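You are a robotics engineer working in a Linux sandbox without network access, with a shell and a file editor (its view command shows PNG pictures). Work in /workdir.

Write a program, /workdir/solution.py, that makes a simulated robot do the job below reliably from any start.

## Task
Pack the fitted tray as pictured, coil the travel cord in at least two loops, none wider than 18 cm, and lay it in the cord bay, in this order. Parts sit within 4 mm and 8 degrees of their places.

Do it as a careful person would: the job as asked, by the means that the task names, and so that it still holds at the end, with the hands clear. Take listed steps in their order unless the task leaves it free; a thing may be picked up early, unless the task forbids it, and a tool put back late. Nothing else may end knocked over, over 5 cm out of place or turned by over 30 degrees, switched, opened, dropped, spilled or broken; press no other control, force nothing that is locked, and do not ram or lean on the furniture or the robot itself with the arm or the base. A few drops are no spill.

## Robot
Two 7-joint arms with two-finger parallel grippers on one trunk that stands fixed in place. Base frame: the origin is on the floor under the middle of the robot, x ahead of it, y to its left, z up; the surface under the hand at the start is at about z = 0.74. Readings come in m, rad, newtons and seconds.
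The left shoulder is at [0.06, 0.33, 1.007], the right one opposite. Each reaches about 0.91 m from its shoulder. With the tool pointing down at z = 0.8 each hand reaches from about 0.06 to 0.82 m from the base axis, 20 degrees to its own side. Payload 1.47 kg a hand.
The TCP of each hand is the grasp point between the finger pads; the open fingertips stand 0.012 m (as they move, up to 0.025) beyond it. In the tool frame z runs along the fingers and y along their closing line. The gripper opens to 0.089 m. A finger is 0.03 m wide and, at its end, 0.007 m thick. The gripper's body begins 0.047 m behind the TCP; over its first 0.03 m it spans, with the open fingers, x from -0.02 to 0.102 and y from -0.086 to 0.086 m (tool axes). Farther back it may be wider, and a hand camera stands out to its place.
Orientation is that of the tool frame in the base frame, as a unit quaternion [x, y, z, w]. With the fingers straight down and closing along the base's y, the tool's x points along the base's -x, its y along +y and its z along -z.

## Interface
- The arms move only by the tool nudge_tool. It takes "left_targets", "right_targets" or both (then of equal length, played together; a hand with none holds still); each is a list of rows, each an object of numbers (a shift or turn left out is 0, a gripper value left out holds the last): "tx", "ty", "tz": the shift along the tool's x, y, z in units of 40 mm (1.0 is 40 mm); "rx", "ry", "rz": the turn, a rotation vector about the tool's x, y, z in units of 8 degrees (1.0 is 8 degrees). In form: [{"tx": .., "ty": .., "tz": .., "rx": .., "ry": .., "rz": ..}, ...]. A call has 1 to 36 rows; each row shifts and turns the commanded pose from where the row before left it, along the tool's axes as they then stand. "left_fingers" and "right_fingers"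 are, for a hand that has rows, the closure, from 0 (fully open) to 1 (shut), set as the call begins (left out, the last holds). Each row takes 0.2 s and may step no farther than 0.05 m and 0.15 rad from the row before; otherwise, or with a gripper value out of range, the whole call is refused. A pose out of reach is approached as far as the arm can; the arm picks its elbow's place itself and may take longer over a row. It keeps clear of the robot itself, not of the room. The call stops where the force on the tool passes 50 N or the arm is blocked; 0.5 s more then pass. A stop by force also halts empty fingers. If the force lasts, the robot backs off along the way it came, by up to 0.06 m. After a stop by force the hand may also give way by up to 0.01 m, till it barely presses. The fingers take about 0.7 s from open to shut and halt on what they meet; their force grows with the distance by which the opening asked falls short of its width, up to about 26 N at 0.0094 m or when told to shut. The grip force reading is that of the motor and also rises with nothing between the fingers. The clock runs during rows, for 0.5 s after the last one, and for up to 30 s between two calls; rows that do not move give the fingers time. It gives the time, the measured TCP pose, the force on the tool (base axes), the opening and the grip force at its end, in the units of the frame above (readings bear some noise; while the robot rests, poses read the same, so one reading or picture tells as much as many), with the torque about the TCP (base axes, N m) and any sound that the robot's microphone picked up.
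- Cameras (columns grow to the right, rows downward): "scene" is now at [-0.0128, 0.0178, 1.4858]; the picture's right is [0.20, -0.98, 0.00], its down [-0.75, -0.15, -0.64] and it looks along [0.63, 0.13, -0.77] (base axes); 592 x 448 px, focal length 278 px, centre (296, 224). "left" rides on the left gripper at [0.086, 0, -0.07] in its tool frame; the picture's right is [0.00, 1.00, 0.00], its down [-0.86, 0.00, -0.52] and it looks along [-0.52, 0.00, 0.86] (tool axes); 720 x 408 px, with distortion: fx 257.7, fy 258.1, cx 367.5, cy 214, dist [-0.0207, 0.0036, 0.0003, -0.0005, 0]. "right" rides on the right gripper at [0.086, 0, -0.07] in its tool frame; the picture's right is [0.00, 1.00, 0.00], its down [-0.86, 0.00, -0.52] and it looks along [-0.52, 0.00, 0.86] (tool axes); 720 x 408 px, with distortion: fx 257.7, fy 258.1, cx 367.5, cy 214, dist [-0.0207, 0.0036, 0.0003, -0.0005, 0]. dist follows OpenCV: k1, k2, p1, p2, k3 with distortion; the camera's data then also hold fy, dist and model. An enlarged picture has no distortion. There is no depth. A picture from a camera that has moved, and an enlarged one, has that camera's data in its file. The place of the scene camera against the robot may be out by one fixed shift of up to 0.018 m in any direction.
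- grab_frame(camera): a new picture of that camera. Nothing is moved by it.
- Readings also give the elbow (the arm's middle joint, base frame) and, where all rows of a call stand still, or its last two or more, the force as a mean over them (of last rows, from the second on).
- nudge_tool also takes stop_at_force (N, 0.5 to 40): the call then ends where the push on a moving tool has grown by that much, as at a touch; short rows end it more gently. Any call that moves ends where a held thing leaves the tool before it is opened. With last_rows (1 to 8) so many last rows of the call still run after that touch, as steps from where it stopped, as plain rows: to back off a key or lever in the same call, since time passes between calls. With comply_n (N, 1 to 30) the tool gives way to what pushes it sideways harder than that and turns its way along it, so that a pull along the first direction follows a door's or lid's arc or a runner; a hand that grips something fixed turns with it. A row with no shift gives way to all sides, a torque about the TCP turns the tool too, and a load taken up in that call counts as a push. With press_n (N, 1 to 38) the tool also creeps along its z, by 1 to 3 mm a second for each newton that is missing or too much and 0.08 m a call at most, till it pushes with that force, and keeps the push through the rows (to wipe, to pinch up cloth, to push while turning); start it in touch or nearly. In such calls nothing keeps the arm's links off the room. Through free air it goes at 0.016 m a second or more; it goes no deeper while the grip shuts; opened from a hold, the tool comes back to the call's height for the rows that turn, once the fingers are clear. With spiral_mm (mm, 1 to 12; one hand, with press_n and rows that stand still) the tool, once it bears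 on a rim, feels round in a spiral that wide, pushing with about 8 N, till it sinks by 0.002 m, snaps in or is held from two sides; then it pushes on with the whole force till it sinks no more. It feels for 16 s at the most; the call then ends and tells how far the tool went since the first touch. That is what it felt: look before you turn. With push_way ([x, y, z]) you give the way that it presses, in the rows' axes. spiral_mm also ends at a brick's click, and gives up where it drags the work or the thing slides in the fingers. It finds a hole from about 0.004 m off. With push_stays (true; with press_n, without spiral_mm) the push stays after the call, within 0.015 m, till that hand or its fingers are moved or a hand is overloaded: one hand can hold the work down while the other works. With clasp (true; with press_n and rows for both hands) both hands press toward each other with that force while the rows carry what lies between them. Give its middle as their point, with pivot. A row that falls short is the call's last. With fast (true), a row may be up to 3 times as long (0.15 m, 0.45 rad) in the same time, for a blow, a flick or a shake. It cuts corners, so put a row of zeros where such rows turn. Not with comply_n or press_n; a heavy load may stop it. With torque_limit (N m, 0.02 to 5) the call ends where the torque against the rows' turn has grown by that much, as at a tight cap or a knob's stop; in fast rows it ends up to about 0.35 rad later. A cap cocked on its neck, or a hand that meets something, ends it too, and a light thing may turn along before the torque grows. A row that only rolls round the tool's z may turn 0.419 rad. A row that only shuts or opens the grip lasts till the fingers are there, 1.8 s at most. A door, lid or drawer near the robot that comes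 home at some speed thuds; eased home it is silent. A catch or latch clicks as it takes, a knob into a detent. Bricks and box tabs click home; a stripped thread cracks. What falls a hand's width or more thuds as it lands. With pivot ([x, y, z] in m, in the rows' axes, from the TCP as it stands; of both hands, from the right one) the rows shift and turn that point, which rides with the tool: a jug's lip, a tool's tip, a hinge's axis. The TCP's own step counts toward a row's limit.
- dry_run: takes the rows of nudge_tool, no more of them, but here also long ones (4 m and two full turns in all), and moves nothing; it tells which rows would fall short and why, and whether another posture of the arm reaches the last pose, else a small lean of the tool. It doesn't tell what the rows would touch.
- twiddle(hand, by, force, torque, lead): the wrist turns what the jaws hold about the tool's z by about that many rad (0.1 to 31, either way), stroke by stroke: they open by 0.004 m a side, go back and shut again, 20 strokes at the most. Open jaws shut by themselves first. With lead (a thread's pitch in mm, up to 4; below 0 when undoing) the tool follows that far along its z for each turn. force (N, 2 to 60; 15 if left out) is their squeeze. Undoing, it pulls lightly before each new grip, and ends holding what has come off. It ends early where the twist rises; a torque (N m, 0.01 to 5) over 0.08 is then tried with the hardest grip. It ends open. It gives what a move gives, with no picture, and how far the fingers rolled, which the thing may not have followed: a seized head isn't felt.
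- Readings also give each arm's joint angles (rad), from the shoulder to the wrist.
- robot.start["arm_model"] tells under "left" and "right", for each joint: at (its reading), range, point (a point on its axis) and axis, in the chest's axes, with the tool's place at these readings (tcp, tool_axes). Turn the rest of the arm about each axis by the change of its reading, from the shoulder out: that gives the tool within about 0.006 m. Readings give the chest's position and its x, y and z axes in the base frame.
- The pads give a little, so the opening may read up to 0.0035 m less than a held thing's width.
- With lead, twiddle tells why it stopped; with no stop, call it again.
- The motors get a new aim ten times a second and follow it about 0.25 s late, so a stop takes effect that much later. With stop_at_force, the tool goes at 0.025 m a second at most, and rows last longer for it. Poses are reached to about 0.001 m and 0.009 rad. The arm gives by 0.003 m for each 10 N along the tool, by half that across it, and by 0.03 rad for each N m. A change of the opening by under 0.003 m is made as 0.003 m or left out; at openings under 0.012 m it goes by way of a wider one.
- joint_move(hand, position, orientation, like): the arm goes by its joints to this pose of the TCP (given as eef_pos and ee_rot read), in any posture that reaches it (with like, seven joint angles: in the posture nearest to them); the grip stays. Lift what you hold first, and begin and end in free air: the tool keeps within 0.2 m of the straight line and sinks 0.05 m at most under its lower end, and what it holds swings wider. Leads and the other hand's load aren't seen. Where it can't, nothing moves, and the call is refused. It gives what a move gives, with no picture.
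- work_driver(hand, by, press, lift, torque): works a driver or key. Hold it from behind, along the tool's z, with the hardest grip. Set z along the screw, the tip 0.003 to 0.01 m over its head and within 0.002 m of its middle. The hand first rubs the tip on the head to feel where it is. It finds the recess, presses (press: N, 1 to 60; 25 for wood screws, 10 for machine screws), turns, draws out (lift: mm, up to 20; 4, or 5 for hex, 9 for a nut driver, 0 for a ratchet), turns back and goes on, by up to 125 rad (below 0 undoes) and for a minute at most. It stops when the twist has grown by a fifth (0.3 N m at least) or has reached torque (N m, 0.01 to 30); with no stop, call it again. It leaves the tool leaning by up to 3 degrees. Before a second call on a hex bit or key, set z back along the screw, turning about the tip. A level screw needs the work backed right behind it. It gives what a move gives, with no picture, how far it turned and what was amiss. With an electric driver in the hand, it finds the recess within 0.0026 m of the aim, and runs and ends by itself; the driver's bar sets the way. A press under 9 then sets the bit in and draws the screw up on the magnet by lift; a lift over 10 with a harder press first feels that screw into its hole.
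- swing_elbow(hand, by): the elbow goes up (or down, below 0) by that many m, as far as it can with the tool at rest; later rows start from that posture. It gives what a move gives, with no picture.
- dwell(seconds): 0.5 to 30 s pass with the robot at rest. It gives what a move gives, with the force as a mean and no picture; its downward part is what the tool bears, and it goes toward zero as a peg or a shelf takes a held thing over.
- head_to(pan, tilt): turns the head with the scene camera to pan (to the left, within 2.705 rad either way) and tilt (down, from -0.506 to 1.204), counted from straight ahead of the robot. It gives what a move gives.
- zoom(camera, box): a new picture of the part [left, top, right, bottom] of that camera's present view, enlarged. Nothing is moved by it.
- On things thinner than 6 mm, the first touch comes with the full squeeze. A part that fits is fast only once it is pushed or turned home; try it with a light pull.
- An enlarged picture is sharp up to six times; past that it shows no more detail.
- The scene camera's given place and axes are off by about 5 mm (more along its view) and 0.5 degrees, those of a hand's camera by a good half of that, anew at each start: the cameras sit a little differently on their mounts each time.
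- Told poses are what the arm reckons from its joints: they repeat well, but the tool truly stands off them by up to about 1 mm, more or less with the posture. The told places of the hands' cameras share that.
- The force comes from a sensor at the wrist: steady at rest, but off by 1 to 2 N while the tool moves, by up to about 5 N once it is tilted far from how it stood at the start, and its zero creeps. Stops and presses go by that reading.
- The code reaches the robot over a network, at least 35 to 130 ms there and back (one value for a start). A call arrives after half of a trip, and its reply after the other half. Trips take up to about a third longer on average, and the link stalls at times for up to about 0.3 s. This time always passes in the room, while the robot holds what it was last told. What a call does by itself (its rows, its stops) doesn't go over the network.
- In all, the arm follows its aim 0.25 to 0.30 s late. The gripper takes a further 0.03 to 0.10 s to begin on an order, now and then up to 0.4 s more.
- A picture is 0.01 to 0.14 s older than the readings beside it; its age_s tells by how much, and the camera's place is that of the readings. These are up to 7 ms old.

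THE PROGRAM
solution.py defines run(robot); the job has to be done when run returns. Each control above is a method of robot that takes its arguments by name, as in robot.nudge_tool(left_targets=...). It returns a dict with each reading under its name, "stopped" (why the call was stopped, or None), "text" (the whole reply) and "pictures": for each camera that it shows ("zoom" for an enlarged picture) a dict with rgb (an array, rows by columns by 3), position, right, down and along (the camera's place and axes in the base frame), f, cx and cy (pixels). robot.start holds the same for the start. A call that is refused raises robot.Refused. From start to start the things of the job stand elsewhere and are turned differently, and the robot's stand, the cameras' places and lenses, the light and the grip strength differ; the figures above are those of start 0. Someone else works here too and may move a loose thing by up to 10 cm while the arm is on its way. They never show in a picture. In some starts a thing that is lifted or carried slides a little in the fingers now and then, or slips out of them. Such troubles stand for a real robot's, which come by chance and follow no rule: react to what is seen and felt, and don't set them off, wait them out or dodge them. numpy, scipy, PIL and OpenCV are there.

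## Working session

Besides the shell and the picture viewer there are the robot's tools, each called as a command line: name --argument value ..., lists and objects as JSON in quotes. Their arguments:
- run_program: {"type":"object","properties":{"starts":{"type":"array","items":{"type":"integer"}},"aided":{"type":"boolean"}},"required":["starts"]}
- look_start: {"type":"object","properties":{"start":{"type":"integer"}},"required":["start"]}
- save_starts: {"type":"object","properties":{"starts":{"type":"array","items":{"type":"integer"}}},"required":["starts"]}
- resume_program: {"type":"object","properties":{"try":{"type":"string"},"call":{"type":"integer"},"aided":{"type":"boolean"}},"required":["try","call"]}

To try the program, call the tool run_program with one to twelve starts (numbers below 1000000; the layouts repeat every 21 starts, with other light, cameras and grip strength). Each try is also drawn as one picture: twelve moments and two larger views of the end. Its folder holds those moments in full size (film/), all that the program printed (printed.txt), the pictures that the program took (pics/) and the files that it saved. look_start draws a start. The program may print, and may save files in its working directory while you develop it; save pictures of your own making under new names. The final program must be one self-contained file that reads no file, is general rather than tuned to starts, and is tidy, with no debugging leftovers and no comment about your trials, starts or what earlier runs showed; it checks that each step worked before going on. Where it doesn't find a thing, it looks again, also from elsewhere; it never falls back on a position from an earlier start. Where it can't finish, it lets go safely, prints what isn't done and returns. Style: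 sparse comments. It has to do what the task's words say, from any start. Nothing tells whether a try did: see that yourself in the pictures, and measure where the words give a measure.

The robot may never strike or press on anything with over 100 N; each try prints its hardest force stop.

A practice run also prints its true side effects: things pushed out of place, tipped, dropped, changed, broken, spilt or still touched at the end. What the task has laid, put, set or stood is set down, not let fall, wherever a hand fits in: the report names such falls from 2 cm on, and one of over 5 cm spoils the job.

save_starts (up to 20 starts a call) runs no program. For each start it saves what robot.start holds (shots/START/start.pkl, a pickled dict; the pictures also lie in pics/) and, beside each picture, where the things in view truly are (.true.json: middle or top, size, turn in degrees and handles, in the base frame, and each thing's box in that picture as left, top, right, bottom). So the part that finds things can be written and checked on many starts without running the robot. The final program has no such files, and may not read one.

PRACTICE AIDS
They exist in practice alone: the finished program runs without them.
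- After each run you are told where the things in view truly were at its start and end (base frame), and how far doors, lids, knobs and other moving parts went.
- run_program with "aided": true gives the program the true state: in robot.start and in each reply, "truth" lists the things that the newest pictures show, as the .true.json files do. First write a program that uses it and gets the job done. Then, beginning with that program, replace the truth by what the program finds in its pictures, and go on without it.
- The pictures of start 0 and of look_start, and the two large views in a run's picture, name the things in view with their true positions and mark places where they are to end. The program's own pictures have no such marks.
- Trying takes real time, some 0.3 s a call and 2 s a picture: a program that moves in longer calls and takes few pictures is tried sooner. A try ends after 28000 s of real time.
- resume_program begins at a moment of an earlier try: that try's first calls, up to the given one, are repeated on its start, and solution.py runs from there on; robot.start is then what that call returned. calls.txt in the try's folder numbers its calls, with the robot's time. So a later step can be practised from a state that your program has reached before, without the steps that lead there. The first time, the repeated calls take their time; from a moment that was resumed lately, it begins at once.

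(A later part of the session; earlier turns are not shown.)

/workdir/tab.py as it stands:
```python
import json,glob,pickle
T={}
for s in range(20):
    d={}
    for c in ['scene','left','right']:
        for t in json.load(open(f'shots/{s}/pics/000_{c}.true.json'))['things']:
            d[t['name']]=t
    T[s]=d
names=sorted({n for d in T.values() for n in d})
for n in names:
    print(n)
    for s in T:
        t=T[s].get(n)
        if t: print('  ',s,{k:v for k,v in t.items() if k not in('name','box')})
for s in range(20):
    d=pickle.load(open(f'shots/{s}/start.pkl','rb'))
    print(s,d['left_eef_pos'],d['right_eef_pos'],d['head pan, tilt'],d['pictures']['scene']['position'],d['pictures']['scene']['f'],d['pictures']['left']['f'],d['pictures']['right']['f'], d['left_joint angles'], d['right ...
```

```bash
cd /workdir; python3 tab.py | cut -c1-330 | tail -n +251 | grep -v "'yaw': -90.0, 'tilt': 0"
```

```text
   19 {'centre': [0.83, -0.287, 0.755], 'size': [0.15, 0.032, 0.032], 'yaw': -105.0, 'tilt': 15, 'foot_top_z': [0.736, 0.775]}
styling nozzle
   0 {'centre': [0.854, -0.149, 0.767], 'size': [0.056, 0.051, 0.054], 'yaw': 129.0, 'tilt': 0, 'foot_top_z': [0.74, 0.794]}
   1 {'centre': [0.857, -0.168, 0.767], 'size': [0.056, 0.051, 0.054], 'yaw': 81.0, 'tilt': 0, 'foot_top_z': [0.74, 0.794]}
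   2 {'centre': [0.661, -0.195, 0.767], 'size': [0.056, 0.051, 0.054], 'yaw': -99.0, 'tilt': 0, 'foot_top_z': [0.74, 0.794]}
   3 {'centre': [0.595, -0.205, 0.767], 'size': [0.056, 0.051, 0.054], 'yaw': -115.0, 'tilt': 0, 'foot_top_z': [0.74, 0.794]}
   4 {'centre': [0.568, -0.386, 0.767], 'size': [0.056, 0.051, 0.054], 'yaw': -30.0, 'tilt': 0, 'foot_top_z': [0.74, 0.794]}
   5 {'centre': [0.672, -0.244, 0.767], 'size': [0.056, 0.051, 0.054], 'yaw': -92.0, 'tilt': 0, 'foot_top_z': [0.74, 0.794]}
   6 {'centre': [0.921, -0.183, 0.767], 'size': [0.056, 0.051, 0.054], 'yaw': -130.0, 'tilt': 0, 'foot_top_z': [0.74, 0.794]}
   7 {'centre': [0.897, -0.21, 0.767], 'size': [0.056, 0.051, 0.054], 'yaw': 29.0, 'tilt': 0, 'foot_top_z': [0.74, 0.794]}
   8 {'centre': [0.829, -0.227, 0.767], 'size': [0.056, 0.051, 0.054], 'yaw': 167.0, 'tilt': 0, 'foot_top_z': [0.74, 0.794]}
   9 {'centre': [0.675, -0.192, 0.767], 'size': [0.056, 0.051, 0.054], 'yaw': -114.0, 'tilt': 0, 'foot_top_z': [0.74, 0.794]}
   10 {'centre': [0.914, -0.169, 0.767], 'size': [0.056, 0.051, 0.054], 'yaw': -166.0, 'tilt': 0, 'foot_top_z': [0.74, 0.794]}
   11 {'centre': [0.747, -0.175, 0.767], 'size': [0.056, 0.051, 0.054], 'yaw': -87.0, 'tilt': 0, 'foot_top_z': [0.74, 0.794]}
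   12 {'centre': [0.833, -0.231, 0.767], 'size': [0.056, 0.051, 0.054], 'yaw': -122.0, 'tilt': 0, 'foot_top_z': [0.74, 0.794]}
   13 {'centre': [0.655, -0.201, 0.767], 'size': [0.056, 0.051, 0.054], 'yaw': -118.0, 'tilt': 0, 'foot_top_z': [0.74, 0.794]}
   14 {'centre': [0.57, -0.201, 0.767], 'size': [0.056, 0.051, 0.054], 'yaw': -123.0, 'tilt': 0, 'foot_top_z': [0.74, 0.794]}
   15 {'centre': [0.875, -0.156, 0.767], 'size': [0.056, 0.051, 0.054], 'yaw': 63.0, 'tilt': 0, 'foot_top_z': [0.74, 0.794]}
   16 {'centre': [0.407, -0.372, 0.767], 'size': [0.056, 0.051, 0.054], 'yaw': -173.0, 'tilt': 0, 'foot_top_z': [0.74, 0.794]}
   17 {'centre': [0.547, -0.264, 0.767], 'size': [0.056, 0.051, 0.054], 'yaw': -78.0, 'tilt': 0, 'foot_top_z': [0.74, 0.794]}
   18 {'centre': [0.707, -0.404, 0.767], 'size': [0.056, 0.051, 0.054], 'yaw': -14.0, 'tilt': 0, 'foot_top_z': [0.74, 0.794]}
   19 {'centre': [0.658, -0.203, 0.767], 'size': [0.056, 0.051, 0.054], 'yaw': -78.0, 'tilt': 0, 'foot_top_z': [0.74, 0.794]}
travel cord
   0 {'centre': [0.511, 0.258, 0.743], 'corners': [[0.465, -0.19, 0.746], [0.465, -0.19, 0.746], [0.569, 0.518, 0.742], [0.493, 0.525, 0.742]], 'top_z': 0.748}
   1 {'centre': [0.511, 0.257, 0.743], 'corners': [[0.465, -0.19, 0.746], [0.465, -0.19, 0.746], [0.57, 0.518, 0.742], [0.494, 0.524, 0.742]], 'top_z': 0.748}
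   2 {'centre': [0.511, 0.208, 0.743], 'corners': [[0.465, -0.24, 0.746], [0.465, -0.24, 0.746], [0.569, 0.468, 0.742], [0.493, 0.475, 0.742]], 'top_z': 0.748}
   3 {'centre': [0.561, 0.208, 0.743], 'corners': [[0.515, -0.24, 0.746], [0.515, -0.24, 0.746], [0.619, 0.468, 0.742], [0.543, 0.475, 0.742]], 'top_z': 0.748}
   4 {'centre': [0.561, 0.208, 0.743], 'corners': [[0.515, -0.24, 0.746], [0.515, -0.24, 0.746], [0.619, 0.468, 0.742], [0.543, 0.475, 0.742]], 'top_z': 0.748}
   5 {'centre': [0.561, 0.208, 0.743], 'corners': [[0.515, -0.24, 0.746], [0.515, -0.24, 0.746], [0.619, 0.468, 0.742], [0.543, 0.475, 0.742]], 'top_z': 0.748}
   6 {'centre': [0.511, 0.258, 0.743], 'corners': [[0.465, -0.19, 0.746], [0.465, -0.19, 0.746], [0.569, 0.518, 0.742], [0.493, 0.525, 0.742]], 'top_z': 0.748}
   7 {'centre': [0.511, 0.258, 0.743], 'corners': [[0.465, -0.19, 0.746], [0.465, -0.19, 0.746], [0.569, 0.518, 0.742], [0.493, 0.525, 0.742]], 'top_z': 0.748}
   8 {'centre': [0.511, 0.208, 0.743], 'corners': [[0.465, -0.24, 0.746], [0.465, -0.24, 0.746], [0.569, 0.468, 0.742], [0.493, 0.475, 0.742]], 'top_z': 0.748}
   9 {'centre': [0.511, 0.208, 0.743], 'corners': [[0.465, -0.24, 0.746], [0.465, -0.24, 0.746], [0.569, 0.468, 0.742], [0.493, 0.475, 0.742]], 'top_z': 0.748}
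   10 {'centre': [0.511, 0.258, 0.743], 'corners': [[0.465, -0.19, 0.746], [0.465, -0.19, 0.746], [0.569, 0.518, 0.742], [0.493, 0.525, 0.742]], 'top_z': 0.748}
   11 {'centre': [0.561, 0.208, 0.743], 'corners': [[0.515, -0.24, 0.746], [0.515, -0.24, 0.746], [0.619, 0.468, 0.742], [0.543, 0.475, 0.742]], 'top_z': 0.748}
   12 {'centre': [0.511, 0.208, 0.743], 'corners': [[0.465, -0.24, 0.746], [0.465, -0.24, 0.746], [0.569, 0.468, 0.742], [0.493, 0.475, 0.742]], 'top_z': 0.748}
   13 {'centre': [0.511, 0.258, 0.743], 'corners': [[0.465, -0.19, 0.746], [0.465, -0.19, 0.746], [0.569, 0.518, 0.742], [0.493, 0.525, 0.742]], 'top_z': 0.748}
   14 {'centre': [0.511, 0.258, 0.743], 'corners': [[0.465, -0.19, 0.746], [0.465, -0.19, 0.746], [0.569, 0.518, 0.742], [0.493, 0.525, 0.742]], 'top_z': 0.748}
   15 {'centre': [0.511, 0.258, 0.743], 'corners': [[0.465, -0.19, 0.746], [0.465, -0.19, 0.746], [0.569, 0.518, 0.742], [0.493, 0.525, 0.742]], 'top_z': 0.748}
   16 {'centre': [0.511, 0.208, 0.743], 'corners': [[0.465, -0.24, 0.746], [0.465, -0.24, 0.746], [0.569, 0.468, 0.742], [0.493, 0.475, 0.742]], 'top_z': 0.748}
   17 {'centre': [0.511, 0.258, 0.743], 'corners': [[0.465, -0.19, 0.746], [0.465, -0.19, 0.746], [0.569, 0.518, 0.742], [0.493, 0.525, 0.742]], 'top_z': 0.748}
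   18 {'centre': [0.511, 0.208, 0.743], 'corners': [[0.465, -0.24, 0.746], [0.465, -0.24, 0.746], [0.569, 0.468, 0.742], [0.493, 0.475, 0.742]], 'top_z': 0.748}
   19 {'centre': [0.561, 0.208, 0.743], 'corners': [[0.515, -0.24, 0.746], [0.515, -0.24, 0.746], [0.619, 0.468, 0.742], [0.543, 0.475, 0.742]], 'top_z': 0.748}
travel dryer plug
   0 {'centre': [0.465, -0.223, 0.748], 'size': [0.034, 0.018, 0.069], 'yaw': -180.0, 'tilt': 94, 'foot_top_z': [0.736, 0.761]}
   1 {'centre': [0.464, -0.223, 0.748], 'size': [0.034, 0.018, 0.069], 'yaw': -180.0, 'tilt': 94, 'foot_top_z': [0.736, 0.761]}
   5 {'centre': [0.515, -0.273, 0.748], 'size': [0.034, 0.018, 0.069], 'yaw': -180.0, 'tilt': 94, 'foot_top_z': [0.736, 0.761]}
   6 {'centre': [0.465, -0.223, 0.748], 'size': [0.034, 0.018, 0.069], 'yaw': -180.0, 'tilt': 94, 'foot_top_z': [0.736, 0.761]}
   7 {'centre': [0.465, -0.223, 0.748], 'size': [0.034, 0.018, 0.069], 'yaw': -180.0, 'tilt': 94, 'foot_top_z': [0.736, 0.761]}
   8 {'centre': [0.465, -0.273, 0.748], 'size': [0.034, 0.018, 0.069], 'yaw': -180.0, 'tilt': 94, 'foot_top_z': [0.736, 0.761]}
   9 {'centre': [0.465, -0.273, 0.748], 'size': [0.034, 0.018, 0.069], 'yaw': -180.0, 'tilt': 94, 'foot_top_z': [0.736, 0.761]}
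   10 {'centre': [0.465, -0.223, 0.748], 'size': [0.034, 0.018, 0.069], 'yaw': -180.0, 'tilt': 94, 'foot_top_z': [0.736, 0.761]}
   11 {'centre': [0.515, -0.273, 0.748], 'size': [0.034, 0.018, 0.069], 'yaw': -180.0, 'tilt': 94, 'foot_top_z': [0.736, 0.761]}
   12 {'centre': [0.465, -0.273, 0.748], 'size': [0.034, 0.018, 0.069], 'yaw': -180.0, 'tilt': 94, 'foot_top_z': [0.736, 0.761]}
   14 {'centre': [0.465, -0.223, 0.748], 'size': [0.034, 0.018, 0.069], 'yaw': -180.0, 'tilt': 94, 'foot_top_z': [0.736, 0.761]}
   16 {'centre': [0.465, -0.273, 0.748], 'size': [0.034, 0.018, 0.069], 'yaw': -180.0, 'tilt': 94, 'foot_top_z': [0.736, 0.761]}
   17 {'centre': [0.465, -0.223, 0.748], 'size': [0.034, 0.018, 0.069], 'yaw': -180.0, 'tilt': 94, 'foot_top_z': [0.736, 0.761]}
   19 {'centre': [0.515, -0.273, 0.748], 'size': [0.034, 0.018, 0.069], 'yaw': -180.0, 'tilt': 94, 'foot_top_z': [0.736, 0.761]}
0 [0.3794, 0.0953, 1.0783] [0.4267, -0.1776, 1.0095] [0.197, 0.871] [-0.0128  0.0178  1.4858] 278.1 257.7 257.7 [0.747, -0.279, -0.098, 2.007, -0.026, 1.412, -2.484] [1.431, -0.454, -0.881, 2.18, -0.363, 1.281, -2.429]
1 [0.4928, 0.1175, 1.0232] [0.5493, -0.3509, 1.0289] [0.124, 0.888] [-0.0129  0.011   1.4842] 221.4 257.7 257.7 [0.368, 0.012, 0.089, 1.864, -0.002, 1.265, -2.684] [-1.831, -0.497, 1.51, 1.796, 0.504, 1.401, 2.719]
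2 [0.431, 0.1687, 1.0048] [0.3172, -0.6371, 1.0333] [0.066, 0.864] [-0.0108  0.006   1.4864] 303.2 257.7 257.7 [0.682, -0.248, -0.248, 2.183, -0.065, 1.199, -2.676] [-1.011, -0.267, 0.12, 2.124, 0.033, 1.283, 2.238]
3 [0.4483, 0.114, 0.9935] [0.3109, -0.6422, 1.0484] [0.056, 0.853] [-0.0099  0.0052  1.4874] 285.4 257.7 257.7 [0.454, -0.101, 0.052, 2.075, 0.005, 1.166, -2.637] [-0.305, -0.311, -0.508, 2.08, -0.154, 1.339, 2.382]
4 [0.388, 0.051, 1.0523] [0.299, -0.6515, 1.0447] [0.084, 0.846] [-0.0097  0.0077  1.4881] 226.9 257.7 257.7 [0.625, -0.168, 0.073, 1.976, 0.014, 1.33, -2.449] [-0.885, -0.267, -0.042, 2.094, -0.01, 1.314, 2.22]
5 [0.4551, 0.0841, 1.0213] [0.3693, -0.2789, 1.0747] [0.01, 0.899] [-1.2900e-02  1.0000e-03  1.4833e+00] 252.4 257.7 257.7 [0.501, -0.044, 0.054, 1.934, 0.003, 1.25, -2.587] [1.248, -0.836, -0.691, 2.21, -0.492, 1.63, -2.433]
6 [0.4385, 0.1481, 1.0231] [0.4753, -0.2857, 1.0045] [0.159, 0.792] [-0.0071  0.0152  1.4931] 291.6 257.7 257.7 [0.698, -0.201, -0.229, 2.087, -0.047, 1.251, -2.653] [1.279, -0.417, -1.019, 2.128, -0.372, 1.264, -2.723]
7 [0.4445, 0.1313, 0.9945] [0.5653, -0.221, 0.982] [0.077, 0.878] [-0.0118  0.007   1.4852] 271.2 257.7 257.7 [0.719, -0.145, -0.229, 2.114, -0.035, 1.168, -2.634] [-0.974, 0.695, 1.538, 1.775, -0.709, 1.395, -2.44]
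8 [0.3828, 0.0796, 1.0606] [0.5312, -0.3279, 0.9787] [0.086, 0.86] [-0.0107  0.0079  1.4868] 220.6 257.7 257.7 [0.693, -0.239, -0.03, 2.023, -0.007, 1.358, -2.475] [1.674, -0.466, -1.475, 1.988, -0.496, 1.243, -2.758]
9 [0.3836, 0.0808, 1.0758] [0.4115, -0.211, 1.0705] [0.063, 0.696] [-6.0000e-04  6.4000e-03  1.5026e+00] 260.6 257.7 257.7 [0.693, -0.239, -0.031, 1.979, -0.007, 1.401, -2.477] [1.381, -0.583, -0.789, 2.087, -0.403, 1.496, -2.428]
10 [0.4361, 0.1537, 1.0282] [0.3961, -0.2398, 1.0754] [0.145, 0.897] [-0.0138  0.0129  1.4833] 225.9 257.7 257.7 [0.698, -0.218, -0.234, 2.087, -0.054, 1.267, -2.66] [1.332, -0.688, -0.747, 2.131, -0.447, 1.553, -2.424]
11 [0.4557, 0.0802, 1.0285] [0.4291, -0.3137, 1.0455] [0.094, 0.88] [-0.012   0.0084  1.4849] 247.1 257.7 257.7 [0.504, -0.035, 0.058, 1.904, 0.002, 1.274, -2.58] [1.091, -0.597, -0.806, 2.162, -0.422, 1.433, -2.7]
12 [0.4509, 0.1026, 1.0147] [0.3829, -0.2604, 1.0874] [0.086, 0.885] [-0.0123  0.0077  1.4845] 229.3 257.7 257.7 [0.476, -0.084, 0.047, 1.997, 0.005, 1.227, -2.618] [1.297, -0.759, -0.71, 2.136, -0.466, 1.621, -2.426]
13 [0.4349, 0.1585, 0.9999] [0.3333, -0.6231, 1.0237] [0.113, 0.894] [-0.0132  0.0102  1.4838] 225.2 257.7 257.7 [0.688, -0.218, -0.237, 2.169, -0.054, 1.183, -2.665] [-0.969, -0.264, 0.133, 2.15, 0.037, 1.253, 2.29]
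14 [0.441, 0.1408, 1.0605] [0.3986, -0.2355, 1.0373] [0.166, 0.883] [-0.0131  0.0148  1.4846] 302.2 257.7 257.7 [0.82, -0.194, -0.323, 1.969, -0.063, 1.358, -2.625] [1.33, -0.688, -0.791, 2.231, -0.471, 1.452, -2.412]
15 [0.3741, 0.1177, 1.0708] [0.3286, -0.6272, 0.9817] [0.07, 0.86] [-0.0105  0.0063  1.4867] 231.4 257.7 257.7 [1.059, -0.37, -0.382, 2.082, -0.136, 1.405, -2.416] [-0.351, -0.265, -0.445, 2.246, -0.124, 1.141, 2.41]
16 [0.3837, 0.0796, 1.0714] [0.4616, -0.3317, 1.0416] [-0.04, 0.859] [-0.0103 -0.0036  1.4868] 230.2 257.7 257.7 [0.695, -0.236, -0.031, 1.988, -0.007, 1.389, -2.475] [1.138, -0.497, -0.927, 2.08, -0.398, 1.391, -2.794]
17 [0.4507, 0.1027, 1.0027] [0.5623, -0.2619, 0.9922] [0.073, 0.784] [-0.0056  0.0071  1.4939] 229.3 257.7 257.7 [0.476, -0.079, 0.049, 2.026, 0.005, 1.196, -2.618] [2.039, -0.672, -1.557, 1.796, -0.682, 1.401, -2.522]
18 [0.3876, 0.0514, 1.0872] [0.2957, -0.6535, 1.0483] [0.099, 0.867] [-0.0112  0.0091  1.4861] 288.2 257.7 257.7 [0.703, -0.162, 0.002, 1.873, 0.0, 1.431, -2.436] [-0.894, -0.267, -0.044, 2.084, -0.012, 1.325, 2.21]
19 [0.4534, 0.0907, 0.9852] [0.305, -0.6468, 1.0008] [0.122, 0.862] [-0.011   0.0111  1.4866] 233.4 257.7 257.7 [0.475, -0.04, 0.072, 2.032, 0.002, 1.15, -2.597] [-0.752, -0.253, -0.147, 2.204, -0.038, 1.19, 2.264]
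```

```bash
mkdir -p /workdir/dev; cd /workdir; cat > dev/base.py <<'E'
import numpy as np, cv2, pickle
from scipy.spatial.transform import Rotation as Rot

def down(yaw=0.0, pitch=0.0):
    return Rot.from_euler('z', yaw).as_matrix() @ Rot.from_euler('y', -pitch).as_matrix() @ np.diag([-1., 1., -1.])

class Bot:
    def __init__(s, robot):
        s.r = robot; s.last = robot.start; s.n = 0
    def pose(s, h):
        return np.array(s.last[h+'_eef_pos']), Rot.from_quat(s.last[h+'_ee_rot']).as_matrix()
    def rows(s, p, R, q, Q, step=0.04, turn=0.13, n=None):
        rv = Rot.from_matrix(R.T @ Q).as_rotvec()
        n = n or max(1, int(np.ceil(max(np.linalg.norm(q-p)/step, np.linalg.norm(rv)/turn))))
        out = []
        for i in range(n):
            Ri = R @ Rot.from_rotvec(rv*i/n).as_matrix()
            d = Ri.T @ (q-p)/n/0.04; w = np.degrees(rv/n)/8
            out.append(dict(tx=d[0], ty=d[1], tz=d[2], rx=w[0], ry=w[1], rz=w[2]))
        return [{k: float(v) for k, v in r.items()} for r in out]
    def move(s, h, q, Q=None, fingers=None, step=0.04, **kw):
        p, R = s.pose(h)
        Q = R if Q is None else Q
        rows = s.rows(p, R, np.array(q, float), Q, step)
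        for i in range(0, len(rows), 36):
            a = {h+'_targets': rows[i:i+36]}
            if fingers is not None: a[h+'_fingers'] = fingers
            s.last = s.r.nudge_tool(**a, **kw)
            if s.last['stopped']: break
        p, R = s.pose(h)
        print(h, 'to', np.round(q,4), 'got', p, 'rot err', np.round(np.degrees(Rot.from_matrix(R.T@Q).magnitude()),2), s.last['stopped'], 't', s.last['time'])
        return s.last
    def save(s, pic, name):
        cv2.imwrite(name+'.png', pic['rgb'][..., ::-1])
        pickle.dump(pic, open(name+'.pkl', 'wb'))
E
cat dev/base.py > solution.py; cat >> solution.py <<'E'

def run(robot):
    b = Bot(robot)
    r = b.move('left', [0.40, 0.42, 1.05], down())
    print(r['text']); print(r.keys(), r['pictures'].keys())
    r = robot.head_to(pan=0.13, tilt=0.75); print(r['text'])
    r = robot.grab_frame(camera='scene'); print(r['text']); print(r.keys())
    r = robot.zoom(camera='scene', box=[220, 120, 380, 240]); print(r['text'])
    print({k:(v.shape if k=='rgb' else v) for k,v in r['pictures']['zoom'].items()})
    b.move('left', [0.55, 0.11, 1.0], down(0, 0.6))
    r = robot.grab_frame(camera='left')
    r = robot.zoom(camera='left', box=[180, 0, 560, 260]); print(r['text'])
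    print({k:(v.shape if k=='rgb' else v) for k,v in r['pictures']['zoom'].items()})
    b.move('left', [0.60, 0.11, 0.98], down(0, -0.3))
    r = robot.grab_frame(camera='left')
    r = robot.zoom(camera='left', box=[180, 60, 560, 330]); print(r['text'])
E
```

```text
(no output)
```

run_program --starts '[0]' --aided true

```text
start 0: the program ran to its end; ended at 6 s after 10 calls; force stops 0; side effects: none; picture: runs/003_start0/film.png
truly, at the start (base frame, m): blue travel dryer middle [0.731, 0.453, 0.761], turned -92.0 degrees; diffuser bowl middle [0.6, -0.26, 0.768], turned -70.0 degrees; styling nozzle middle [0.854, -0.149, 0.767], turned 129.0 degrees; plug adapter middle [0.645, -0.136, 0.76], turned -63.0 degrees; heat spray middle [0.748, -0.352, 0.775], turned 129.0 degrees; round brush middle [0.758, -0.195, 0.755], turned -85.0 degrees; heat spray cap middle [0.511, -0.308, 0.752], turned -66.0 degrees; travel cord middle [0.511, 0.258, 0.743]; cord bay top [0.586, 0.012, 0.745], turned -90.0 degrees; travel dryer plug middle [0.465, -0.223, 0.748], turned -180.0 degrees; lint filter middle [0.5, -0.44, 0.749], turned -90.0 degrees; motor carrier middle [0.6, -0.43, 0.752], turned -90.0 degrees; fitted tray middle [0.625, 0.11, 0.762], turned -90.0 degrees; filter cap middle [0.5, -0.53, 0.752], turned -90.0 degrees; mica sleeve middle [0.7, -0.44, 0.771], turned -90.0 degrees
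truly, at the end (base frame, m): blue travel dryer middle [0.731, 0.453, 0.761], turned -92.0 degrees; diffuser bowl middle [0.6, -0.26, 0.768], turned -70.0 degrees; styling nozzle middle [0.854, -0.149, 0.767], turned 129.0 degrees; plug adapter middle [0.645, -0.136, 0.76], turned -63.0 degrees; heat spray middle [0.748, -0.352, 0.775], turned 129.0 degrees; round brush middle [0.758, -0.195, 0.755], turned -85.0 degrees; heat spray cap middle [0.511, -0.308, 0.752], turned -66.0 degrees; travel cord middle [0.511, 0.258, 0.743]; cord bay top [0.586, 0.012, 0.745], turned -90.0 degrees; travel dryer plug middle [0.465, -0.223, 0.748], turned -180.0 degrees; lint filter middle [0.5, -0.44, 0.749], turned -90.0 degrees; motor carrier middle [0.6, -0.43, 0.752], turned -90.0 degrees; fitted tray middle [0.625, 0.11, 0.762], turned -90.0 degrees; filter cap middle [0.5, -0.53, 0.752], turned -90.0 degrees; mica sleeve middle [0.7, -0.44, 0.771], turned -90.0 degrees
4329, 1.2851]
left joints allow a turn about the tool's z of: [0.873, -6.283]
chest position: [-0.0001, 0.0001, 1.007]
chest axes: [[1.0, 0.0, 0.0], [0.0, 1.0, 0.0], [0.0, 0.0, 1.0]]
head pan, tilt: [0.197, 0.871]
dict_keys(['stopped', 'text', 'time', 'left_eef_pos', 'left_ee_rot', 'left_wrist_force', 'left_ft_torque', 'left_finger_gap', 'left_gripper_force', 'left_joint angles', 'left_elbow', 'right_eef_pos', 'right_ee_rot', 'right_wrist_force', 'right_ft_torque', 'right_finger_gap', 'right_gripper_force', 'right_joint angles', 'right_elbow', "left joints allow a turn about the tool's z of", 'chest position', 'chest axes', 'head pan, tilt', 'truth', 'pictures']) dict_keys([])
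time: 3.6
left_eef_pos: [0.3997, 0.4201, 1.0506]
left_ee_rot: [0.0, 1.0, 0.0, -0.001]
left_wrist_force: [0.2, 0.0, 0.0]
left_ft_torque: [0.0, 0.03, 0.0]
left_finger_gap: 0.0889
left_gripper_force: 0.2
left_joint angles: [0.635, -0.599, -0.679, 2.204, -0.365, 1.436, -3.042]
left_elbow: [-0.026, 0.4341, 1.2721]
right_eef_pos: [0.4267, -0.1777, 1.0094]
right_ee_rot: [0.002, 1.0, -0.001, 0.0]
right_wrist_force: [-0.2, -0.3, 0.3]
right_ft_torque: [0.07, -0.04, -0.01]
right_finger_gap: 0.0889
right_gripper_force: 0.0
right_joint angles: [1.429, -0.454, -0.881, 2.18, -0.361, 1.281, -2.429]
right_elbow: [0.0861, -0.4329, 1.2851]
chest position: [-0.0001, 0.0001, 1.007]
chest axes: [[1.0, 0.0, 0.0], [0.0, 1.0, 0.0], [0.0, 0.0, 1.0]]
head pan, tilt: [0.129, 0.75]
taken
dict_keys(['stopped', 'text', 'taken', 'truth', 'pictures'])
3.70 times; it has an f, cx and cy of its own
{'position': array([-0.0042,  0.0127,  1.4972]), 'right': array([ 0.1289, -0.9917,  0.    ]), 'down': array([-0.6763, -0.0879, -0.7314]), 'along': array([ 0.7253,  0.0943, -0.682 ]), 'f': 1029.0, 'cx': 281.2, 'cy': 386.8, 'age_s': 0.129, 'rgb': (448, 592, 3)}
left to [0.55 0.11 1.  ] got [0.406  0.409  1.0489] rot err 33.12 stopped in row 2 (left hand): the arm was blocked; the commanded pose is now the measured one t 4.9
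1.55 times; it has an f, cx and cy of its own
{'position': array([0.3174, 0.4094, 1.1171]), 'right': array([-0.0072,  1.    ,  0.0034]), 'down': array([0.8451, 0.0042, 0.5345]), 'along': array([ 0.5345,  0.0066, -0.8451]), 'f': 400.0, 'cx': 355.3, 'cy': 339.2, 'age_s': 0.126, 'rgb': (411, 720, 3)}
left to [0.6  0.11 0.98] got [0.4089 0.4043 1.0484] rot err 18.35 stopped in row 2 (left hand): the arm was blocked; the commanded pose is now the measured one t 5.9
1.50 times; it has an f, cx and cy of its own
```

```bash
cd /workdir; ls -R runs/003_start0; cat runs/003_start0/printed.txt | head -30; cat runs/003_start0/calls.txt | cut -c1-300
```

```text
runs/003_start0:
calls.txt
film
film.png
pics
printed.txt
solution.py

runs/003_start0/film:
00_0s.png
01_0s.png
02_0s.png
03_4s.png
04_4s.png
05_4s.png
06_4s.png
07_4s.png
08_4s.png
09_6s.png
10_6s.png
11_6s.png

runs/003_start0/pics:
000_left.json
000_left.png
000_right.json
000_right.png
000_scene.json
000_scene.png
003_scene.json
003_scene.png
004_zoom.json
004_zoom.png
006_left.json
006_left.png
007_zoom.json
007_zoom.png
009_left.json
009_left.png
010_zoom.json
010_zoom.png
left to [0.4  0.42 1.05] got [0.3998 0.4206 1.0506] rot err 0.16 None t 2.4
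time: 2.4
left_eef_pos: [0.3998, 0.4206, 1.0506]
left_ee_rot: [0.0, 1.0, -0.001, -0.001]
left_wrist_force: [0.2, -0.2, -0.1]
left_ft_torque: [0.02, 0.02, 0.01]
left_finger_gap: 0.0889
left_gripper_force: 0.2
left_joint angles: [0.637, -0.599, -0.682, 2.203, -0.365, 1.436, -3.046]
left_elbow: [-0.0259, 0.435, 1.2721]
right_eef_pos: [0.4267, -0.1777, 1.0094]
right_ee_rot: [0.002, 1.0, -0.001, 0.0]
right_wrist_force: [0.1, -0.2, 0.2]
right_ft_torque: [0.05, 0.02, 0.0]
right_finger_gap: 0.0889
right_gripper_force: 0.0
right_joint angles: [1.429, -0.454, -0.881, 2.182, -0.361, 1.281, -2.429]
right_elbow: [0.0861, -0.4329, 1.2851]
left joints allow a turn about the tool's z of: [0.873, -6.283]
chest position: [-0.0001, 0.0001, 1.007]
chest axes: [[1.0, 0.0, 0.0], [0.0, 1.0, 0.0], [0.0, 0.0, 1.0]]
head pan, tilt: [0.197, 0.871]
dict_keys(['stopped', 'text', 'time', 'left_eef_pos', 'left_ee_rot', 'left_wrist_force', 'left_ft_torque', 'left_finger_gap', 'left_gripper_force', 'left_joint angles', 'left_elbow', 'right_eef_pos', 'right_ee_rot', 'right_wrist_force', 'right_ft_torque', 'right_finger_gap', 'right_gripper_force', 'right_joint angles', 'right_elbow', "left joints allow a turn about the tool's z of", 'chest position', 'chest axes', 'head pan, tilt', 'truth', 'pictures']) dict_keys([])
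time: 3.6
left_eef_pos: [0.3997, 0.4201, 1.0506]
left_ee_rot: [0.0, 1.0, 0.0, -0.001]
left_wrist_force: [0.2, 0.0, 0.0]
left_ft_torque: [0.0, 0.03, 0.0]
left_finger_gap: 0.0889
left_gripper_force: 0.2
1 2.4 s nudge_tool
2 3.6 s head_to
3 3.6 s grab_frame
4 3.7 s zoom
5 4.9 s nudge_tool
6 5.0 s grab_frame
7 5.0 s zoom
8 5.9 s nudge_tool
9 6.0 s grab_frame
10 6.1 s zoom
```

View /workdir/runs/003_start0/film.png

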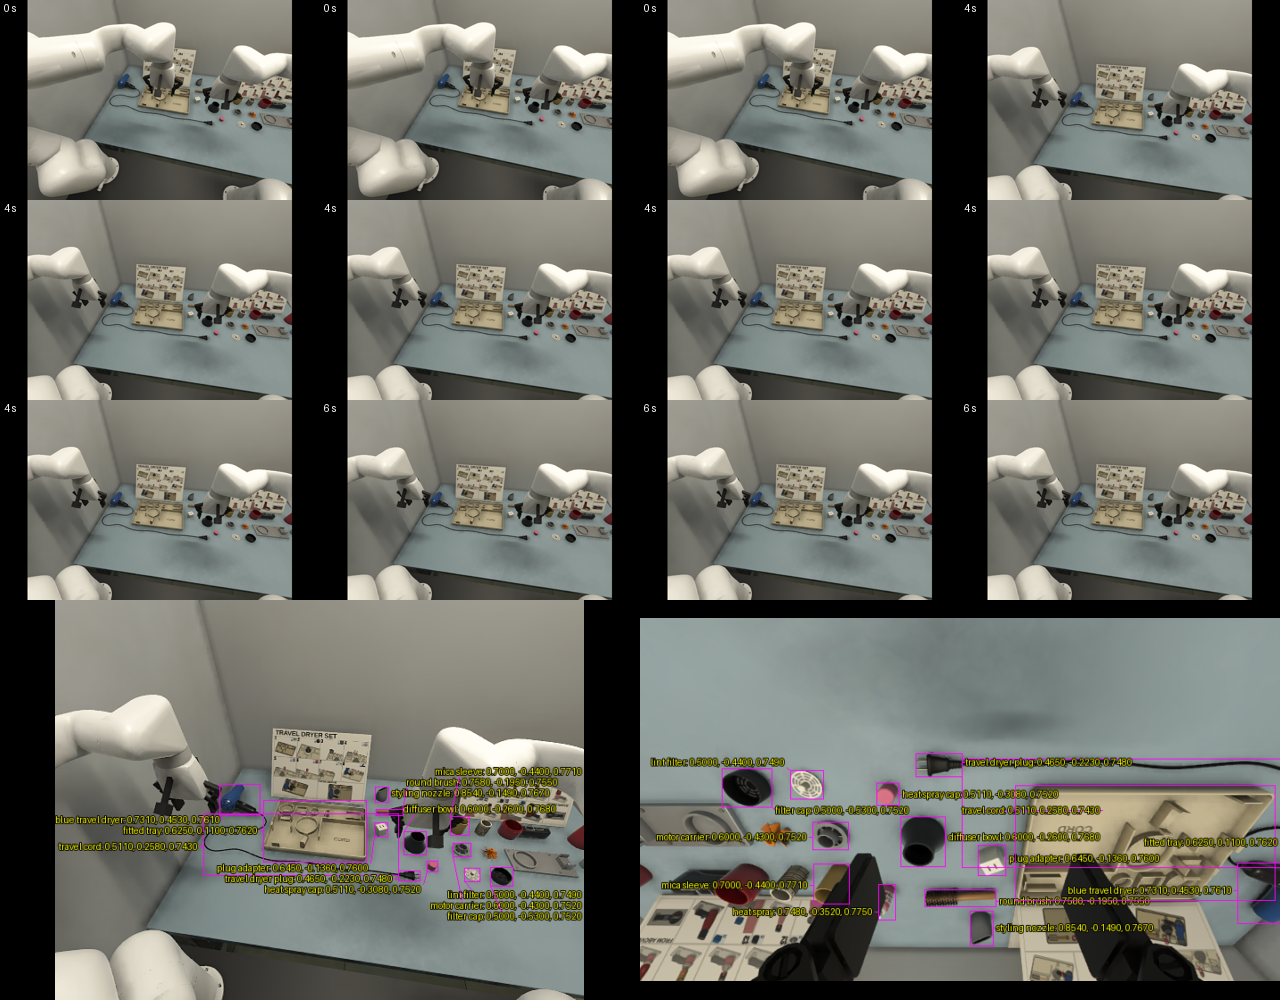

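View /workdir/runs/003_start0/pics/004_zoom.png

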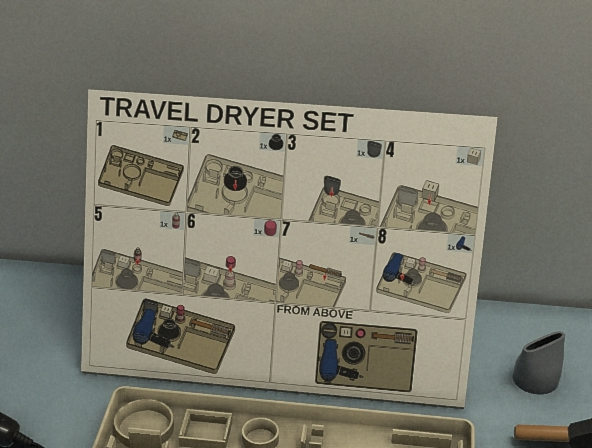

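View /workdir/runs/003_start0/pics/006_left.png

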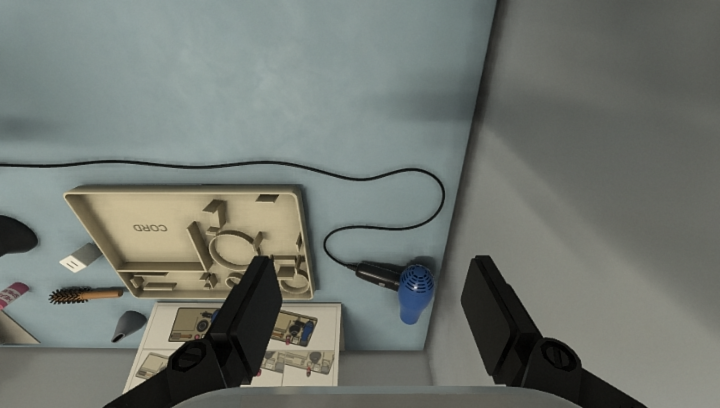

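```bash
cd /workdir; cat dev/base.py > solution.py; cat >> solution.py <<'E'

def run(robot):
    b = Bot(robot)
    r = b.move('left', [0.66, 0.11, 0.93], down(0, 0.75))
    print(r['text'])
    r = robot.grab_frame(camera='left')
    for box in ([200,130,370,226],[360,130,530,226],[200,200,370,296],[360,200,530,296],[200,50,370,146],[360,50,530,146]):
        r = robot.zoom(camera='left', box=box)
    r = b.move('left', [0.62, 0.11, 0.98], down(0, -0.4))
    print(r['text'])
    r = robot.grab_frame(camera='left')
    r = robot.zoom(camera='left', box=[180, 90, 560, 305])
    r = b.move('left', [0.62, 0.36, 0.98], down(0.3, 0.0))
    print(r['text'])
    r = robot.grab_frame(camera='left')
    r = robot.zoom(camera='left', box=[260, 90, 560, 260])
E
```

```text
(no output)
```

run_program --starts '[0]' --aided true

```text
start 0: the program ran to its end; ended at 8 s after 14 calls; force stops 0; side effects: none; picture: runs/004_start0/film.png
truly, at the start (base frame, m): blue travel dryer middle [0.731, 0.453, 0.761], turned -92.0 degrees; diffuser bowl middle [0.6, -0.26, 0.768], turned -70.0 degrees; styling nozzle middle [0.854, -0.149, 0.767], turned 129.0 degrees; plug adapter middle [0.645, -0.136, 0.76], turned -63.0 degrees; heat spray middle [0.748, -0.352, 0.775], turned 129.0 degrees; round brush middle [0.758, -0.195, 0.755], turned -85.0 degrees; heat spray cap middle [0.511, -0.308, 0.752], turned -66.0 degrees; travel cord middle [0.511, 0.258, 0.743]; cord bay top [0.586, 0.012, 0.745], turned -90.0 degrees; travel dryer plug middle [0.465, -0.223, 0.748], turned -180.0 degrees; lint filter middle [0.5, -0.44, 0.749], turned -90.0 degrees; motor carrier middle [0.6, -0.43, 0.752], turned -90.0 degrees; fitted tray middle [0.625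, 0.11, 0.762], turned -90.0 degrees; filter cap middle [0.5, -0.53, 0.752], turned -90.0 degrees; mica sleeve middle [0.7, -0.44, 0.771], turned -90.0 degrees
truly, at the end (base frame, m): blue travel dryer middle [0.731, 0.453, 0.761], turned -92.0 degrees; diffuser bowl middle [0.6, -0.26, 0.768], turned -70.0 degrees; styling nozzle middle [0.854, -0.149, 0.767], turned 129.0 degrees; plug adapter middle [0.645, -0.136, 0.76], turned -63.0 degrees; heat spray middle [0.748, -0.352, 0.775], turned 129.0 degrees; round brush middle [0.758, -0.195, 0.755], turned -85.0 degrees; heat spray cap middle [0.511, -0.308, 0.752], turned -66.0 degrees; travel cord middle [0.511, 0.258, 0.743]; cord bay top [0.586, 0.012, 0.745], turned -90.0 degrees; travel dryer plug middle [0.465, -0.223, 0.748], turned -180.0 degrees; fitted tray middle [0.625, 0.11, 0.762], turned -90.0 degrees; packing leaflet middle [0.888, 0.14, 0.873], turned -90.0 degrees; lint filter middle [0.5, -0.44, 0.749], turned -90.0 degrees; motor carrier middle [0.6, -0.43, 0.752], turned -90.0 degrees; filter cap middle [0.5, -0.53, 0.752], turned -90.0 degrees; mica sleeve middle [0.7, -0.44, 0.771], turned -90.0 degrees

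left_elbow: [0.1809, 0.2611, 1.27]
right_eef_pos: [0.4267, -0.1776, 1.0095]
right_ee_rot: [0.002, 1.0, -0.001, 0.0]
right_wrist_force: [-0.3, 0.0, 0.2]
right_ft_torque: [0.0, -0.05, -0.01]
right_finger_gap: 0.0889
right_gripper_force: 0.1
right_joint angles: [1.431, -0.454, -0.881, 2.18, -0.361, 1.281, -2.429]
right_elbow: [0.086, -0.4331, 1.285]
left joints allow a turn about the tool's z of: [1.222, -6.283]
chest position: [-0.0001, 0.0001, 1.007]
chest axes: [[1.0, 0.0, 0.0], [0.0, 1.0, 0.0], [0.0, 0.0, 1.0]]
head pan, tilt: [0.197, 0.871]
left to [0.62 0.11 0.98] got [0.6223 0.1096 0.9773] rot err 3.59 None t 5.5
time: 5.5
left_eef_pos: [0.6223, 0.1096, 0.9773]
left_ee_rot: [0.001, 0.986, -0.002, -0.168]
left_wrist_force: [0.0, 0.6, 0.1]
left_ft_torque: [-0.09, 0.0, 0.02]
left_finger_gap: 0.0889
left_gripper_force: 0.0
left_joint angles: [0.3, 1.045, 0.115, 0.387, 0.026, 2.026, -2.763]
left_elbow: [0.325, 0.2419, 1.109]
left hand out of reach, approached as far as the arm can: row 9 (row 9: the arm is stretched; short by 0.003 m and 0.07 rad)
right_eef_pos: [0.4267, -0.1775, 1.0094]
right_ee_rot: [0.002, 1.0, -0.001, 0.0]
right_wrist_force: [0.1, 0.0, 0.5]
right_ft_torque: [-0.01, 0.01, -0.02]
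right_finger_gap: 0.0889
right_gripper_force: 0.0
right_joint angles: [1.431, -0.454, -0.881, 2.18, -0.361, 1.281, -2.429]
right_elbow: [0.086, -0.4331, 1.285]
left joints allow a turn about the tool's z of: [0.349, -5.934]
chest position: [-0.0001, 0.0001, 1.007]
chest axes: [[1.0, 0.0, 0.0], [0.0, 1.0, 0.0], [0.0, 0.0, 1.0]]
head pan, tilt: [0.197, 0.871]
left to [0.62 0.36 0.98] got [0.6188 0.36   0.9808] rot err 0.24 None t 7.9
time: 7.9
left_eef_pos: [0.6188, 0.36, 0.9808]
left_ee_rot: [-0.149, 0.989, 0.002, 0.0]
left_wrist_force: [0.0, -0.2, -0.3]
left_ft_torque: [0.01, 0.01, 0.0]
left_finger_gap: 0.0889
left_gripper_force: 0.1
left_joint angles: [-0.061, 0.295, 0.009, 1.625, -0.005, 1.222, -2.894]
left_elbow: [0.1949, 0.338, 1.2719]
right_eef_pos: [0.4267, -0.1777, 1.0095]
right_ee_rot: [0.002, 1.0, -0.001, 0.0]
right_wrist_force: [-0.2, -0.2, 0.1]
right_ft_torque: [0.04, -0.03, 0.0]
right_finger_gap: 0.0889
right_gripper_force: 0.1
right_joint angles: [1.431, -0.452, -0.883, 2.18, -0.361, 1.281, -2.429]
right_elbow: [0.086, -0.4331, 1.285]
left joints allow a turn about the tool's z of: [0.175, -6.283]
chest position: [-0.0002, 0.0, 1.007]
chest axes: [[1.0, 0.0001, 0.0001], [-0.0001, 1.0, 0.0001], [-0.0001, -0.0001, 1.0]]
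head pan, tilt: [0.197, 0.871]
```

```bash
cd /workdir; ls runs/004_start0/pics/*.png; python3 -c "
import cv2,glob,numpy as np
fs=sorted(glob.glob('runs/004_start0/pics/*zoom.png'))
im=[cv2.resize(cv2.imread(f),(720,408))[::-1,::-1] for f in fs[:6]]
cv2.imwrite('/tmp/a.png',np.vstack([np.hstack([im[3],im[2]]),np.hstack([im[1],im[0]]),np.hstack([im[5],im[4]])]))
"
```

```text
runs/004_start0/pics/000_left.png
runs/004_start0/pics/000_right.png
runs/004_start0/pics/000_scene.png
runs/004_start0/pics/002_left.png
runs/004_start0/pics/003_zoom.png
runs/004_start0/pics/004_zoom.png
runs/004_start0/pics/005_zoom.png
runs/004_start0/pics/006_zoom.png
runs/004_start0/pics/007_zoom.png
runs/004_start0/pics/008_zoom.png
runs/004_start0/pics/011_left.png
runs/004_start0/pics/012_zoom.png
runs/004_start0/pics/014_left.png
runs/004_start0/pics/015_zoom.png
```

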